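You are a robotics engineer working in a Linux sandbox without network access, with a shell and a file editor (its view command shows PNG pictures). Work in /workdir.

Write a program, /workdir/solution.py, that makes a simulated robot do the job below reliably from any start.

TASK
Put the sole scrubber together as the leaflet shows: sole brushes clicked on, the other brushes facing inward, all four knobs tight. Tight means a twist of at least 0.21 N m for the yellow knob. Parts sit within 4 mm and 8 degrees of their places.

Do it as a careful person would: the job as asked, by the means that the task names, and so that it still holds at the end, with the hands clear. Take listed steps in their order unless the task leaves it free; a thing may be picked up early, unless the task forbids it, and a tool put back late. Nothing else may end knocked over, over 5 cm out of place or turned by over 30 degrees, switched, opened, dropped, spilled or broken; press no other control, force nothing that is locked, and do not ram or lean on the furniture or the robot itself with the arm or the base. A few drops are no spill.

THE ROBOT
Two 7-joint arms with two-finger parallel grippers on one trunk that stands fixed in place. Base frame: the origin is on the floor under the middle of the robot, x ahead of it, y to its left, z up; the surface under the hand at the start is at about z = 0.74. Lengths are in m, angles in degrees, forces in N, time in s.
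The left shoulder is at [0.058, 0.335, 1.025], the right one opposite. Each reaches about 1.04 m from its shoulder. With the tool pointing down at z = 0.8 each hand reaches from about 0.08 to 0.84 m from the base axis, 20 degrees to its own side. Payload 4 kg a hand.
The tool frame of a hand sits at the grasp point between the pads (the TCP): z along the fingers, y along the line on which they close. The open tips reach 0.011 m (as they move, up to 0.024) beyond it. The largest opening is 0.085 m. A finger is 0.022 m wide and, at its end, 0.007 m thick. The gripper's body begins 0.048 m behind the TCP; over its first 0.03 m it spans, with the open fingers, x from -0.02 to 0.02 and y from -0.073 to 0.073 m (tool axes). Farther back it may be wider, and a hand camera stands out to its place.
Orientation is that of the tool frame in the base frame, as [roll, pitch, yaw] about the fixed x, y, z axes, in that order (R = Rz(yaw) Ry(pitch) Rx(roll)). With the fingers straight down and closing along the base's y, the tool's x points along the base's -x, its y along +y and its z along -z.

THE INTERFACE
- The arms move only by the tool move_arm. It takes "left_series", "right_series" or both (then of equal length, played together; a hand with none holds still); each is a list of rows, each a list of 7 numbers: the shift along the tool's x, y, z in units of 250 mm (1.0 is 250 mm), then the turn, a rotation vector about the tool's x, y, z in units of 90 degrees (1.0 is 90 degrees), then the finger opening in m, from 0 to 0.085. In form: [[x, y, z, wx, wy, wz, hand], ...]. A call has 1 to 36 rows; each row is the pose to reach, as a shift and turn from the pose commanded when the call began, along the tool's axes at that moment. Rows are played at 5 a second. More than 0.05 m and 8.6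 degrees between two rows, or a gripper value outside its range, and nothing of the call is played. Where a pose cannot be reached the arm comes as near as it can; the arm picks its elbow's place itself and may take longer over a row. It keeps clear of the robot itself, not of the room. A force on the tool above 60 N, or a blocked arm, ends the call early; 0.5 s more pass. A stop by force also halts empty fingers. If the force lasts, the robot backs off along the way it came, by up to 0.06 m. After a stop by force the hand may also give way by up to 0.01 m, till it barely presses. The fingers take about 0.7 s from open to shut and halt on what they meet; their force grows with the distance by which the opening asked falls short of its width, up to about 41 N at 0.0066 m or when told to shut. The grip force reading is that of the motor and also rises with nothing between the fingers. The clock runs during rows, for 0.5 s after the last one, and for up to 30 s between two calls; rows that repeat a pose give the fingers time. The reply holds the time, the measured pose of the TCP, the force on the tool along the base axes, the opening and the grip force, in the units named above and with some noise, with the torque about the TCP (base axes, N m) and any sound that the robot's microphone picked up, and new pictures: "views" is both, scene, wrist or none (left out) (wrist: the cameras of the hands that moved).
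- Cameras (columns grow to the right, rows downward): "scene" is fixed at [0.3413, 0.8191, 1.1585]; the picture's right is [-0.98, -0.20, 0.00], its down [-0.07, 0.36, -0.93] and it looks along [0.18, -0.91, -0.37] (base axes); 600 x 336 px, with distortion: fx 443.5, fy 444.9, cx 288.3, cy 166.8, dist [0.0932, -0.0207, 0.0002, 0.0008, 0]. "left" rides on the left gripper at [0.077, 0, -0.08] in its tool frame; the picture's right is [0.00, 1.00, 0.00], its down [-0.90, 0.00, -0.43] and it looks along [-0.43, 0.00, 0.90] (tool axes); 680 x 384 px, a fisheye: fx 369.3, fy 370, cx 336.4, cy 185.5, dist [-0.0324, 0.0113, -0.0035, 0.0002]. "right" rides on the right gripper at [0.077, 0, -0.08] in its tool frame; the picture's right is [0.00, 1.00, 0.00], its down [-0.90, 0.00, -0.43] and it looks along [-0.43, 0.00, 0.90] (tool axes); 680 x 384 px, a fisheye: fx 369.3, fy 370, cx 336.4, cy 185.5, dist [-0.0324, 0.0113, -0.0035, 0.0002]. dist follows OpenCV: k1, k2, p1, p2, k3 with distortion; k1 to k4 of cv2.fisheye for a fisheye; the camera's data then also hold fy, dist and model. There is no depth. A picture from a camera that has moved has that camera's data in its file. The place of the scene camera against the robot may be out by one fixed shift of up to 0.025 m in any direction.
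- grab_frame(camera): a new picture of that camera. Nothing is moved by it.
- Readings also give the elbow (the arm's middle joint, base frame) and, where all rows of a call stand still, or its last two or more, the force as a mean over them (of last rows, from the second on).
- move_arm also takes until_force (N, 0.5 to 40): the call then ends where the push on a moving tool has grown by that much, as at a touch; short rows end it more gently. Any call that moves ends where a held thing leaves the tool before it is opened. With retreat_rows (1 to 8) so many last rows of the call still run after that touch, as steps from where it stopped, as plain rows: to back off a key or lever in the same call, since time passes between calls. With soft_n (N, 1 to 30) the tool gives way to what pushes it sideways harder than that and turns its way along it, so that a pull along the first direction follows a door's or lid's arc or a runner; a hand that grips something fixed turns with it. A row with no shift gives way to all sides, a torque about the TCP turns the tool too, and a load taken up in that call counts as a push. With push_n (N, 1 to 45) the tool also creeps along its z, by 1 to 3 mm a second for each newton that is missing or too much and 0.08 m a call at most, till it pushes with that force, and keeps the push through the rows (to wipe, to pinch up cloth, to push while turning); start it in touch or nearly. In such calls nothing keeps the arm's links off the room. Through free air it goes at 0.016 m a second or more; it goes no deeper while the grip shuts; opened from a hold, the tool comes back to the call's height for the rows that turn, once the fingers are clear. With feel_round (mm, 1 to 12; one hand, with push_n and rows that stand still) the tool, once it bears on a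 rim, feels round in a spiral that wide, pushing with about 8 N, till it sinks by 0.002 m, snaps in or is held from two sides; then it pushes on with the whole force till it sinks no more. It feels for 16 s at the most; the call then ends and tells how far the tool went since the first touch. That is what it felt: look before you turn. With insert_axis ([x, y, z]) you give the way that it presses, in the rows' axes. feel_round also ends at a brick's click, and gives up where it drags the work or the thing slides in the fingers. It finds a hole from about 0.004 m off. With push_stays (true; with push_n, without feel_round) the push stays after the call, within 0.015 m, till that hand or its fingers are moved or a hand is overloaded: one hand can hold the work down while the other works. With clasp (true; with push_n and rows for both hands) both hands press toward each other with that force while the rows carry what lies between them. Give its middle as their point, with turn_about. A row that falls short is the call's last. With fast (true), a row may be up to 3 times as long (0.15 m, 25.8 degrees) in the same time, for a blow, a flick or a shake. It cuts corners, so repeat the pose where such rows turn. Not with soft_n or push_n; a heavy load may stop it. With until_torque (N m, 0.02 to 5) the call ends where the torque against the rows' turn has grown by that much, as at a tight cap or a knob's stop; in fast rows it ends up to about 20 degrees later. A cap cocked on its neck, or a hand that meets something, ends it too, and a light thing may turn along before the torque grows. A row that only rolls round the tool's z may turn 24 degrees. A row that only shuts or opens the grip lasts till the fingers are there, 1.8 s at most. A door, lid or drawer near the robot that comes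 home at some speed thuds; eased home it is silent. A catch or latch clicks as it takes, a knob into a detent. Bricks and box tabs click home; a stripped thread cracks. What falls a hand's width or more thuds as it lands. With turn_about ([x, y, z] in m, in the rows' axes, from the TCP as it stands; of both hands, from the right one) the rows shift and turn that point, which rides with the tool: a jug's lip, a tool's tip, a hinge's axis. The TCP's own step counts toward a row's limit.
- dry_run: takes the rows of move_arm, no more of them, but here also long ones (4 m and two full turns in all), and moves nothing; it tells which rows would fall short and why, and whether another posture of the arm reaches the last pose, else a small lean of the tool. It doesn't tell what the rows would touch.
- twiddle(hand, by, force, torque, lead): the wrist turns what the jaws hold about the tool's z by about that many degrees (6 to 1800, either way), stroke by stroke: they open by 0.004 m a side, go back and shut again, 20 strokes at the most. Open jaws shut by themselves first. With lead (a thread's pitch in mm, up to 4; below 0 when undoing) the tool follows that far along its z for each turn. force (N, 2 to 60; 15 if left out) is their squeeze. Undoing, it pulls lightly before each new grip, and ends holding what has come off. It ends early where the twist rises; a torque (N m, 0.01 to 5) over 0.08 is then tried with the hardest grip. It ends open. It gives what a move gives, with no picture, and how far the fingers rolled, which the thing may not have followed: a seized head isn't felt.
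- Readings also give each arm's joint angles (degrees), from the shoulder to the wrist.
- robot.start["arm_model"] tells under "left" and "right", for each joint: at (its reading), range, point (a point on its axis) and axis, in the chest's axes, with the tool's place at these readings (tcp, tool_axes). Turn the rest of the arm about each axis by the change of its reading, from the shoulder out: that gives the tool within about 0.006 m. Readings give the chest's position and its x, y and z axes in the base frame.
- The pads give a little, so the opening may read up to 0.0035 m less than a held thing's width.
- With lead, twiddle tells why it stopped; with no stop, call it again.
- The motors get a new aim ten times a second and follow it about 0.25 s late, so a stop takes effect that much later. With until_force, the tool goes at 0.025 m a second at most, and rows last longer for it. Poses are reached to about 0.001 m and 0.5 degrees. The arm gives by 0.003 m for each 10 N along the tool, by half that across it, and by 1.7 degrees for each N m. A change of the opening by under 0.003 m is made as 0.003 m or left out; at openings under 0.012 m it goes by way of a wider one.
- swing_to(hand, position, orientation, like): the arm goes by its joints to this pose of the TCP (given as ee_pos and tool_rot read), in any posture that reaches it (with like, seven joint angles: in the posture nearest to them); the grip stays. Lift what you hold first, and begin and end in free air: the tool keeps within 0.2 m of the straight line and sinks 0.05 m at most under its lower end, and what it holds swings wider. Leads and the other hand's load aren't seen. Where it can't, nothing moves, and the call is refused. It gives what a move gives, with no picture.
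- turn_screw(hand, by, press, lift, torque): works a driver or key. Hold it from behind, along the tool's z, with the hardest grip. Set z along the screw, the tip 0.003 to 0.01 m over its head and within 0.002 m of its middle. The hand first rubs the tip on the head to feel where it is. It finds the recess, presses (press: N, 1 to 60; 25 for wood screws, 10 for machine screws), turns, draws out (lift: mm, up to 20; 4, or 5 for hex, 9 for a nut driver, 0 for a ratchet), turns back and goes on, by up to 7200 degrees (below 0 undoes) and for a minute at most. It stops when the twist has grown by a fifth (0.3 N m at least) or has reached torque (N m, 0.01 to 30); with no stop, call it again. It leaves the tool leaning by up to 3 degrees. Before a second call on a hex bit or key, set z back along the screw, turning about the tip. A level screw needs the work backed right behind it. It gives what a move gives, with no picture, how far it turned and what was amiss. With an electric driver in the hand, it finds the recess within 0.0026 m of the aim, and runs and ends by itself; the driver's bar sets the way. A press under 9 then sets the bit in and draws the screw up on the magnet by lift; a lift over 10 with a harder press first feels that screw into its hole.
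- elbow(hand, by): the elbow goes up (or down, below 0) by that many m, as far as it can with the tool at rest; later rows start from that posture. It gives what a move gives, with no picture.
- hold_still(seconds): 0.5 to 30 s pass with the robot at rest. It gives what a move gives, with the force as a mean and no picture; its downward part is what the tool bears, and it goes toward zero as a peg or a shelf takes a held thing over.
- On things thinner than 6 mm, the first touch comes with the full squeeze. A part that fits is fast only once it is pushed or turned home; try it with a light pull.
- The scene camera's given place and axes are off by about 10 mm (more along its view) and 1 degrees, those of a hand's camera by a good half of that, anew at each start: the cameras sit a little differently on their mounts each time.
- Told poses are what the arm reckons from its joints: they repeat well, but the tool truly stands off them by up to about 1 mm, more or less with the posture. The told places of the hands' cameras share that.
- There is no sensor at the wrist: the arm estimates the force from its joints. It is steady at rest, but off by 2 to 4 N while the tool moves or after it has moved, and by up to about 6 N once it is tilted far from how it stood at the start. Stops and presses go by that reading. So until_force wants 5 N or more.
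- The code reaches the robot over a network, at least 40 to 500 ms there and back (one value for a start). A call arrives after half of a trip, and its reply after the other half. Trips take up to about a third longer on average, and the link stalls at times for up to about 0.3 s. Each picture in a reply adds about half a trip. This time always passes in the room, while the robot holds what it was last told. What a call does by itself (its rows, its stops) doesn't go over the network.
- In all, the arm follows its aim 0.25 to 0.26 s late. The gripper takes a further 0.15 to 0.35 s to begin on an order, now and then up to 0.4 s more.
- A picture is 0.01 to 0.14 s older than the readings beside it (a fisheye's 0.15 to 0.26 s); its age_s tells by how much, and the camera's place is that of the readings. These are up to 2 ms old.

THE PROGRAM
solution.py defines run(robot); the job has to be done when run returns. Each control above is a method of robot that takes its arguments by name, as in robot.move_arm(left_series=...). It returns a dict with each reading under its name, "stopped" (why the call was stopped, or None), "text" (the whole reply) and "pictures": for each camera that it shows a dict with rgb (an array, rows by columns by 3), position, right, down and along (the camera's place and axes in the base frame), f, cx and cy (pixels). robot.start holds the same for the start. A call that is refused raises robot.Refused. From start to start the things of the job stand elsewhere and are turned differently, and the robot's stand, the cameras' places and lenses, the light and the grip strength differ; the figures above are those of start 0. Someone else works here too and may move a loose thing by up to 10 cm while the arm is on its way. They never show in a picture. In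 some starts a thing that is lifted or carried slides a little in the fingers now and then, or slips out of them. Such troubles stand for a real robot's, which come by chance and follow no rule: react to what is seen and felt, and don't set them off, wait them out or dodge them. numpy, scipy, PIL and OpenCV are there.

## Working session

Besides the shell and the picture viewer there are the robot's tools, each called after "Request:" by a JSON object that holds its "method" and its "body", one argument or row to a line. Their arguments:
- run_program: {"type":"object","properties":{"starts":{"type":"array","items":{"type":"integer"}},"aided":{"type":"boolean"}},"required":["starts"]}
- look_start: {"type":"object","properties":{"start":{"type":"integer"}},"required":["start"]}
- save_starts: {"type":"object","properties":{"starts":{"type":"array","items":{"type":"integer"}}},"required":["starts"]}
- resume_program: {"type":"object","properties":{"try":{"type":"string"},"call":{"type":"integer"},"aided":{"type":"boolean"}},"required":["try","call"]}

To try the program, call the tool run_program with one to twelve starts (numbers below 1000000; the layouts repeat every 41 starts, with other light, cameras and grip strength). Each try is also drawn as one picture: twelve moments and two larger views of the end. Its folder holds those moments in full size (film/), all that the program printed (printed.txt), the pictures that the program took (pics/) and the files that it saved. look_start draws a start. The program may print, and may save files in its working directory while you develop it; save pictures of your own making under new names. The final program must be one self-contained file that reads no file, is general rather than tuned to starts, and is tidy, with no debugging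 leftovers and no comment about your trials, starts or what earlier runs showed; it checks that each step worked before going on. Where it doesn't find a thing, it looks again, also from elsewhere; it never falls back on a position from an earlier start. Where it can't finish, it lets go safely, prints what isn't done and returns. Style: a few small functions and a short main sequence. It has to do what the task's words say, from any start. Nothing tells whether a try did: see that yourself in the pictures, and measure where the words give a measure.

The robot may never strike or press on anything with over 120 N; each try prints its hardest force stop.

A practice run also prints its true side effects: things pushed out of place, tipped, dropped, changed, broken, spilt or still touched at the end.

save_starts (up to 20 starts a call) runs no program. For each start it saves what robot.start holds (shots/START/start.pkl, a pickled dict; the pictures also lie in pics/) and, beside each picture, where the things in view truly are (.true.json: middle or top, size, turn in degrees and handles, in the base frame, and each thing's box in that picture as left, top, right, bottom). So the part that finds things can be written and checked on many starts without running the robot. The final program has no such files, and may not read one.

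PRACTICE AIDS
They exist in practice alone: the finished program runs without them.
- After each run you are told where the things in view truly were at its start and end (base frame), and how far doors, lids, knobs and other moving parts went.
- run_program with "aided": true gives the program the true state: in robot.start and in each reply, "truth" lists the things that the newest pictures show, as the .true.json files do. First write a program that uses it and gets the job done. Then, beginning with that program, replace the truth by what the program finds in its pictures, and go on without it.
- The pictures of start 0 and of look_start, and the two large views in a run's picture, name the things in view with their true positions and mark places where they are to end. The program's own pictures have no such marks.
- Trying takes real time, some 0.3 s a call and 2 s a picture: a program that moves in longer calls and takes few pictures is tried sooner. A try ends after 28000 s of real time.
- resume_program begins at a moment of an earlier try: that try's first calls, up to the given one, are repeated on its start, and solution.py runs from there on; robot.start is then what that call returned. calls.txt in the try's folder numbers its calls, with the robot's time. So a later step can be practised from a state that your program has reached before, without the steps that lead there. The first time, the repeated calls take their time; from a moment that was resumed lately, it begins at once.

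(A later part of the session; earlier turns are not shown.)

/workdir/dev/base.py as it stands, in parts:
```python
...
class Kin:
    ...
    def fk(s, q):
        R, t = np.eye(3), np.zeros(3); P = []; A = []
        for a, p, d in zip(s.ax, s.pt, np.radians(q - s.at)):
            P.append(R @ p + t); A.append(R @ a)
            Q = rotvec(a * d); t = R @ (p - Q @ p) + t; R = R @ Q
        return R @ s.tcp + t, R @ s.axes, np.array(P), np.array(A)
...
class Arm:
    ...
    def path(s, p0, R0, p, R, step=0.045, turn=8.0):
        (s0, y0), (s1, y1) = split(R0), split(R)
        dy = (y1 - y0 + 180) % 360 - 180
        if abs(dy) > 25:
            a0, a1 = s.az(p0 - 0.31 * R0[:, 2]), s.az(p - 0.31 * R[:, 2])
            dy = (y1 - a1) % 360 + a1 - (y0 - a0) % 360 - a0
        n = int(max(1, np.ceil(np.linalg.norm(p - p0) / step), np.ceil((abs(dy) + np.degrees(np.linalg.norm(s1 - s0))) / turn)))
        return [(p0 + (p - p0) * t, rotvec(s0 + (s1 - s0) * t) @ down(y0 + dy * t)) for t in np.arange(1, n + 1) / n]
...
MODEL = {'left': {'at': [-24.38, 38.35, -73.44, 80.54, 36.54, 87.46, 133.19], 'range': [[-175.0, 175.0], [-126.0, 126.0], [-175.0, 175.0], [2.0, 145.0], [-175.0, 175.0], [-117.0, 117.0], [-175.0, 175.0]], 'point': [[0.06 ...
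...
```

```bash
cd /workdir
cat > dev/t1.py <<'EOF'
import pickle,numpy as np,sys
sys.path.insert(0,'dev')
from base import *
for s in range(0,30,1):
    d=pickle.load(open(f'shots/{s}/start.pkl','rb'))
    o=[]
    for side in('left','right'):
        m=d['arm_model'][side]; P=np.array(m['point'])
        o+=[np.round(P[1],3),*np.round([np.linalg.norm(P[3]-P[1]),np.linalg.norm(P[5]-P[3]),np.linalg.norm(np.array(m['tcp'])-P[5])],3), d[side+'_ee_pos']]
    print(s,d['chest position'],*o[4::5], np.round(d['left_joint angles']).astype(int).tolist(), np.round(d['right_joint angles']).astype(int).tolist(), *(o if s<2 else []))
print([k for k in d], {k:(v if k!='rgb' else v.shape) for k,v in d['pictures']['left'].items()})
def ik(side,p,R):
    sg=1 if side=='right' else -1
    w=p-0.3095*R[:,2]-np.array([0.06,-0.335*sg,1.025]); d=np.linalg.norm(w); a,b=0.4208,0.3143
    az=np.arctan2(w[1],w[0]); q4=np.arccos((d*d-a*a-b*b)/(2*a*b)); q2=np.arccos(w[2]/d)-np.arctan2(b*np.sin(q4),a+b*np.cos(q4))
    W=Rot.from_euler('ZY',[az,q2+q4]).inv()*Rot.from_matrix(R)
    e=W.as_euler('ZYZ')
    return np.degrees([sg*az,q2,0,q4,e[0],e[1],e[2]])
for side in('left','right'):
    K=Kin(MODEL[side],np.array([0,0,1.025]))
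    for q in ([20,50,0,70,30,60,40],[-30,60,0,40,-70,30,-120]):
        p,R,_,_=K.fk(np.array(q,float)); print(side,q,ik(side,p,R).round(1))
EOF
python3 dev/t1.py
```

```text
0 [-0.0002, -0.0, 1.0247] [0.5002, 0.2124, 1.0384] [0.443, -0.1237, 1.1278] [-24, 38, -73, 80, 36, 88, 133] [12, 18, -25, 71, 8, 92, 145] [0.058 0.335 0.   ] 0.421 0.314 0.31 [0.5002, 0.2124, 1.0384] [ 0.061 -0.335  0.   ] 0.421 0.314 0.31 [0.443, -0.1237, 1.1278]
1 [0.0001, -0.0001, 1.025] [0.459, 0.2895, 1.1036] [0.4452, -0.1165, 1.077] [135, -45, 75, 84, 45, 105, 128] [8, 20, -30, 79, 10, 84, 142] [0.064 0.326 0.   ] 0.421 0.314 0.31 [0.459, 0.2895, 1.1036] [ 0.061 -0.335  0.   ] 0.421 0.314 0.31 [0.4452, -0.1165, 1.077]
2 [-0.0001, 0.0, 1.0248] [0.4398, 0.1346, 1.1169] [0.4751, -0.2622, 1.0613] [8, 18, -28, 74, 8, 90, 145] [-32, 28, -66, 84, 25, 84, 147]
3 [-0.0, 0.0001, 1.0249] [0.4389, 0.1367, 1.0854] [0.4136, -0.2014, 1.1058] [6, 18, -30, 80, 9, 84, 145] [-27, 18, -64, 85, 16, 87, 144]
4 [-0.0001, 0.0001, 1.0247] [0.4243, 0.1777, 1.0754] [0.4016, -0.2239, 1.1096] [-5, 15, -36, 87, 9, 81, 148] [-39, 19, -76, 87, 18, 88, 143]
5 [0.0, 0.0001, 1.0247] [0.3053, 0.5763, 1.0593] [0.429, -0.1654, 1.0971] [-46, 6, -1, 98, 0, 76, -135] [-9, 18, -46, 82, 13, 86, 144]
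6 [0.0001, -0.0, 1.0249] [0.4971, 0.219, 1.0547] [0.426, -0.1734, 1.1185] [-15, 26, -46, 80, 18, 82, 149] [-9, 16, -45, 79, 11, 89, 146]
7 [0.0, 0.0001, 1.0247] [0.4498, 0.095, 1.0347] [0.4602, -0.2896, 1.0292] [11, 24, -30, 82, 12, 78, 138] [-42, 33, -77, 92, 32, 82, 142]
8 [0.0, 0.0001, 1.0249] [0.5105, 0.1867, 1.0387] [0.4119, -0.2053, 1.1147] [-12, 31, -50, 78, 23, 82, 143] [-27, 16, -62, 84, 14, 88, 145]
9 [0.0001, -0.0001, 1.0247] [0.5239, 0.1445, 1.0291] [0.4912, -0.3894, 1.0341] [-2, 33, -42, 73, 22, 82, 141] [29, 24, 55, 88, -20, 78, -152]
10 [-0.0, 0.0001, 1.0248] [0.4177, 0.1918, 1.073] [0.5029, -0.2052, 1.0371] [1, 12, -25, 90, 5, 80, 154] [-13, 28, -46, 80, 20, 80, 147]
11 [0.0, 0.0001, 1.0248] [0.5009, 0.2107, 1.0605] [0.4434, -0.121, 1.0787] [-24, 37, -73, 77, 35, 90, 134] [6, 20, -33, 79, 11, 84, 142]
12 [-0.0, -0.0001, 1.0248] [0.4529, 0.2998, 1.044] [0.4397, -0.1342, 1.1227] [-46, 38, -89, 91, 38, 88, 136] [7, 18, -30, 73, 9, 91, 145]
13 [-0.0002, -0.0002, 1.0248] [0.4507, 0.0918, 1.1034] [0.4285, -0.3342, 1.1165] [17, 22, -22, 71, 8, 89, 142] [119, -33, 81, 87, 32, 97, 145]
14 [0.0001, 0.0001, 1.0248] [0.4128, 0.3542, 1.0985] [0.4482, -0.1035, 1.0968] [114, -37, 74, 92, 36, 97, 142] [14, 21, -25, 74, 9, 88, 142]
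15 [-0.0001, -0.0001, 1.0246] [0.511, 0.1844, 1.0396] [0.4176, -0.1926, 1.1224] [-2, 26, -31, 77, 14, 80, 151] [-23, 18, -61, 81, 15, 90, 143]
16 [0.0, -0.0, 1.0248] [0.4873, 0.241, 1.0312] [0.4408, -0.1324, 1.081] [-19, 25, -47, 86, 18, 77, 151] [5, 19, -33, 80, 10, 84, 143]
17 [-0.0001, 0.0002, 1.0248] [0.5379, 0.0773, 1.03] [0.4647, -0.2835, 1.0694] [17, 34, -20, 64, 12, 84, 144] [-41, 33, -81, 85, 33, 89, 141]
18 [0.0001, -0.0001, 1.0248] [0.434, 0.1536, 1.0821] [0.3973, -0.2312, 1.1184] [-15, 24, -60, 82, 20, 86, 135] [-42, 18, -77, 86, 17, 90, 145]
19 [0.0002, -0.0001, 1.0248] [0.4435, 0.1214, 1.1131] [0.4908, -0.2338, 1.0328] [9, 19, -30, 73, 9, 90, 143] [-23, 29, -58, 84, 25, 80, 145]
20 [0.0, 0.0, 1.0248] [0.4246, 0.1768, 1.0976] [0.4662, -0.2797, 1.0506] [-20, 21, -62, 83, 18, 87, 139] [-40, 32, -77, 88, 32, 85, 142]
21 [-0.0001, 0.0001, 1.025] [0.4253, 0.1746, 1.1238] [0.4163, -0.1961, 1.0953] [-15, 18, -55, 78, 15, 91, 142] [-26, 18, -63, 86, 16, 86, 142]
22 [-0.0001, -0.0001, 1.0248] [0.4402, 0.1324, 1.094] [0.4952, -0.224, 1.0468] [3, 19, -35, 78, 11, 86, 142] [-24, 32, -63, 81, 28, 84, 141]
23 [-0.0001, 0.0, 1.0247] [0.4243, 0.1767, 1.1047] [0.4847, -0.2456, 1.0198] [0, 13, -29, 82, 6, 86, 151] [-26, 29, -57, 88, 24, 77, 146]
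24 [-0.0, 0.0001, 1.0248] [0.4237, 0.1787, 1.0961] [0.4981, -0.2181, 1.0483] [4, 12, -23, 84, 5, 84, 152] [-20, 30, -56, 80, 24, 83, 144]
25 [0.0001, -0.0001, 1.0249] [0.4061, 0.2148, 1.0919] [0.4211, -0.1848, 1.0896] [-34, 19, -71, 89, 18, 85, 142] [-21, 19, -59, 85, 16, 85, 142]
26 [0.0001, -0.0001, 1.0248] [0.4986, 0.2158, 1.037] [0.4405, -0.132, 1.099] [-25, 38, -74, 81, 37, 87, 133] [5, 19, -32, 77, 10, 87, 143]
27 [-0.0, 0.0001, 1.0248] [0.4976, 0.2183, 1.0505] [0.4474, -0.1067, 1.0893] [-16, 27, -48, 80, 20, 82, 148] [13, 20, -26, 75, 9, 86, 142]
28 [-0.0001, 0.0002, 1.0249] [0.4508, 0.3034, 1.0633] [0.4404, -0.1317, 1.1155] [-47, 39, -93, 89, 39, 92, 135] [5, 19, -34, 74, 10, 90, 143]
29 [0.0001, -0.0, 1.0248] [0.4417, 0.1253, 1.095] [0.4155, -0.1979, 1.0882] [7, 19, -31, 77, 10, 86, 143] [-30, 22, -72, 87, 21, 86, 138]
['stopped', 'text', 'time_s', 'left_ee_pos', 'left_tool_rot', 'left_contact_force', 'left_ft_torque', 'left_grip_width', 'left_finger_force', 'left_joint angles', 'left_elbow', 'right_ee_pos', 'right_tool_rot', 'right_contact_force', 'right_ft_torque', 'right_grip_width', 'right_finger_force', 'right_joint angles', 'right_elbow', 'chest position', 'chest axes', 'pictures', 'arm_model'] {'position': array([0.3649, 0.1256, 1.175 ]), 'right': array([ 1.5e-03,  1.0e+00, -2.0e-04]), 'down': array([ 0.9024, -0.0013,  0.431 ]), 'along': array([ 4.310e-01, -9.000e-04, -9.024e-01]), 'f': 369.3, 'cx': 336.4, 'cy': 185.5, 'fy': 370.0, 'dist': array([-0.0324,  0.0113, -0.0035,  0.0002]), 'model': 'fisheye', 'age_s': 0.178, 'rgb': (384, 680, 3)}
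left [20, 50, 0, 70, 30, 60, 40] [  20.6   50.2    0.    69.6   29.9   60.4 -140.4]
left [-30, 60, 0, 40, -70, 30, -120] [-29.5  59.5   0.   41.  -70.7  29.4  60.7]
right [20, 50, 0, 70, 30, 60, 40] [ 20.6  50.2   0.   69.6 -29.9  60.4 140.4]
right [-30, 60, 0, 40, -70, 30, -120] [-29.5  59.5   0.   41.   70.7  29.4 -60.7]
```

```bash
cd /workdir && ls runs/015_start29 runs/015_start29/pics | head -30; cat runs/015_start29/pics/021_left.json; echo; du -sh runs; df -h /workdir | tail -1
cat > dev/arm.py <<'EOF'
import cv2
import numpy as np
from scipy.optimize import least_squares
from scipy.spatial.transform import Rotation

X, Y, UP = np.eye(3)

def rot(axis, degrees):
    return cv2.Rodrigues(np.asarray(axis, float) / np.linalg.norm(axis) * np.radians(degrees))[0]

def down(yaw, pitch=0.0):
    return rot(UP, yaw) @ np.diag([1.0, -1.0, -1.0]) @ rot(Y, pitch)

def wrap(d, period=360):
    return (d + period / 2) % period - period / 2

def joints(side, p, R):
    sg = 1 if side == 'right' else -1
    w = p - 0.31 * R[:, 2] - np.array([0.06, -0.335 * sg, 1.025]); d = np.linalg.norm(w); a, b = 0.421, 0.314
    az = np.arctan2(w[1], w[0]); q4 = np.arccos(np.clip((d * d - a * a - b * b) / (2 * a * b), -1, 1))
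    q2 = np.arccos(w[2] / d) - np.arctan2(b * np.sin(q4), a + b * np.cos(q4))
    e = (Rotation.from_euler('ZY', [az, q2 + q4]).inv() * Rotation.from_matrix(R)).as_euler('ZYZ')
    return wrap(np.degrees([sg * az, q2, 0, q4, -sg * e[0], e[1], -sg * (e[2] + np.pi)]))
EOF
cat dev/arm.py > solution.py; cat >> solution.py <<'EOF'
import pickle, time
def run(robot):
    out = []
    def swing(side, p, R):
        p = np.array(p, float); q = joints(side, p, R)
        r = robot.swing_to(hand=side, position=p.tolist(), orientation=Rotation.from_matrix(R).as_euler('xyz', degrees=True).tolist(), like=q.tolist())
        print(side, r['time_s'], p, q.round(), np.round(r[side + '_joint angles']), r['stopped'])
        return r
    def look(side, tag):
        r = robot.grab_frame(camera=side)
        out.append(dict(r['pictures'][side], side=side, truth=r['truth'], tag=tag, p=r[side + '_ee_pos'], rpy=r[side + '_tool_rot']))
    park = lambda side, s: swing(side, [0.36, s * 0.5, 1.1], down(s * 30))
    park('right', -1)
    for side, s in (('left', 1), ('right', -1)):
        for x, y, z, yaw, pitch in ((0.47, 0.25, 1.06, 0, 25), (0.66, 0.25, 1.06, 0, 25), (0.62, 0.04, 1.0, -90, 20), (0.56, 0.0, 1.02, 75, 10)):
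            swing(side, [x, s * y, z], down(s * yaw, pitch)); look(side, 'survey')
        things = {}
        for o in out:
            for t in o['truth']: things[t['name'], tuple(t['centre'])] = t
        seen = set()
        for (name, c), t in things.items():
            if name in seen or s * c[1] < 0 or not any(k in name for k in ('brush', 'sleeve', 'knob')): continue
            seen.add(name)
            for pitch in (0, 10, 20, 30, 40):
                R = down(0, pitch); p = np.array(c) - 0.17 * R[:, 2]
                if joints(side, p, R)[3] > 25: break
            swing(side, p, R); look(side, name)
        park(side, s)
    pickle.dump(out, open('pics.pkl', 'wb'))
EOF
```

```text
runs/015_start29:
calls.txt
film
film.png
pics
printed.txt
solution.py

runs/015_start29/pics:
000_left.json
000_left.png
000_right.json
000_right.png
000_scene.json
000_scene.png
005_left.json
005_left.png
021_left.json
021_left.png
025_left.json
025_left.png
028_left.json
028_left.png
033_left.json
033_left.png
035_left.json
035_left.png
037_left.json
037_left.png
040_left.json
{"position": [0.5179, 0.1706, 0.9116], "right": [0.0041, -0.9999, 0.0113], "down": [-0.9034, 0.001, 0.4288], "along": [-0.4288, -0.012, -0.9034], "f": 369.3, "cx": 336.4, "cy": 185.5, "fy": 370.0, "dist": [-0.0324, 0.0113, -0.0035, 0.0002], "model": "fisheye", "age_s": 0.188}
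150M	runs
/dev/vda        252G  1.7G   80G   2% /
```

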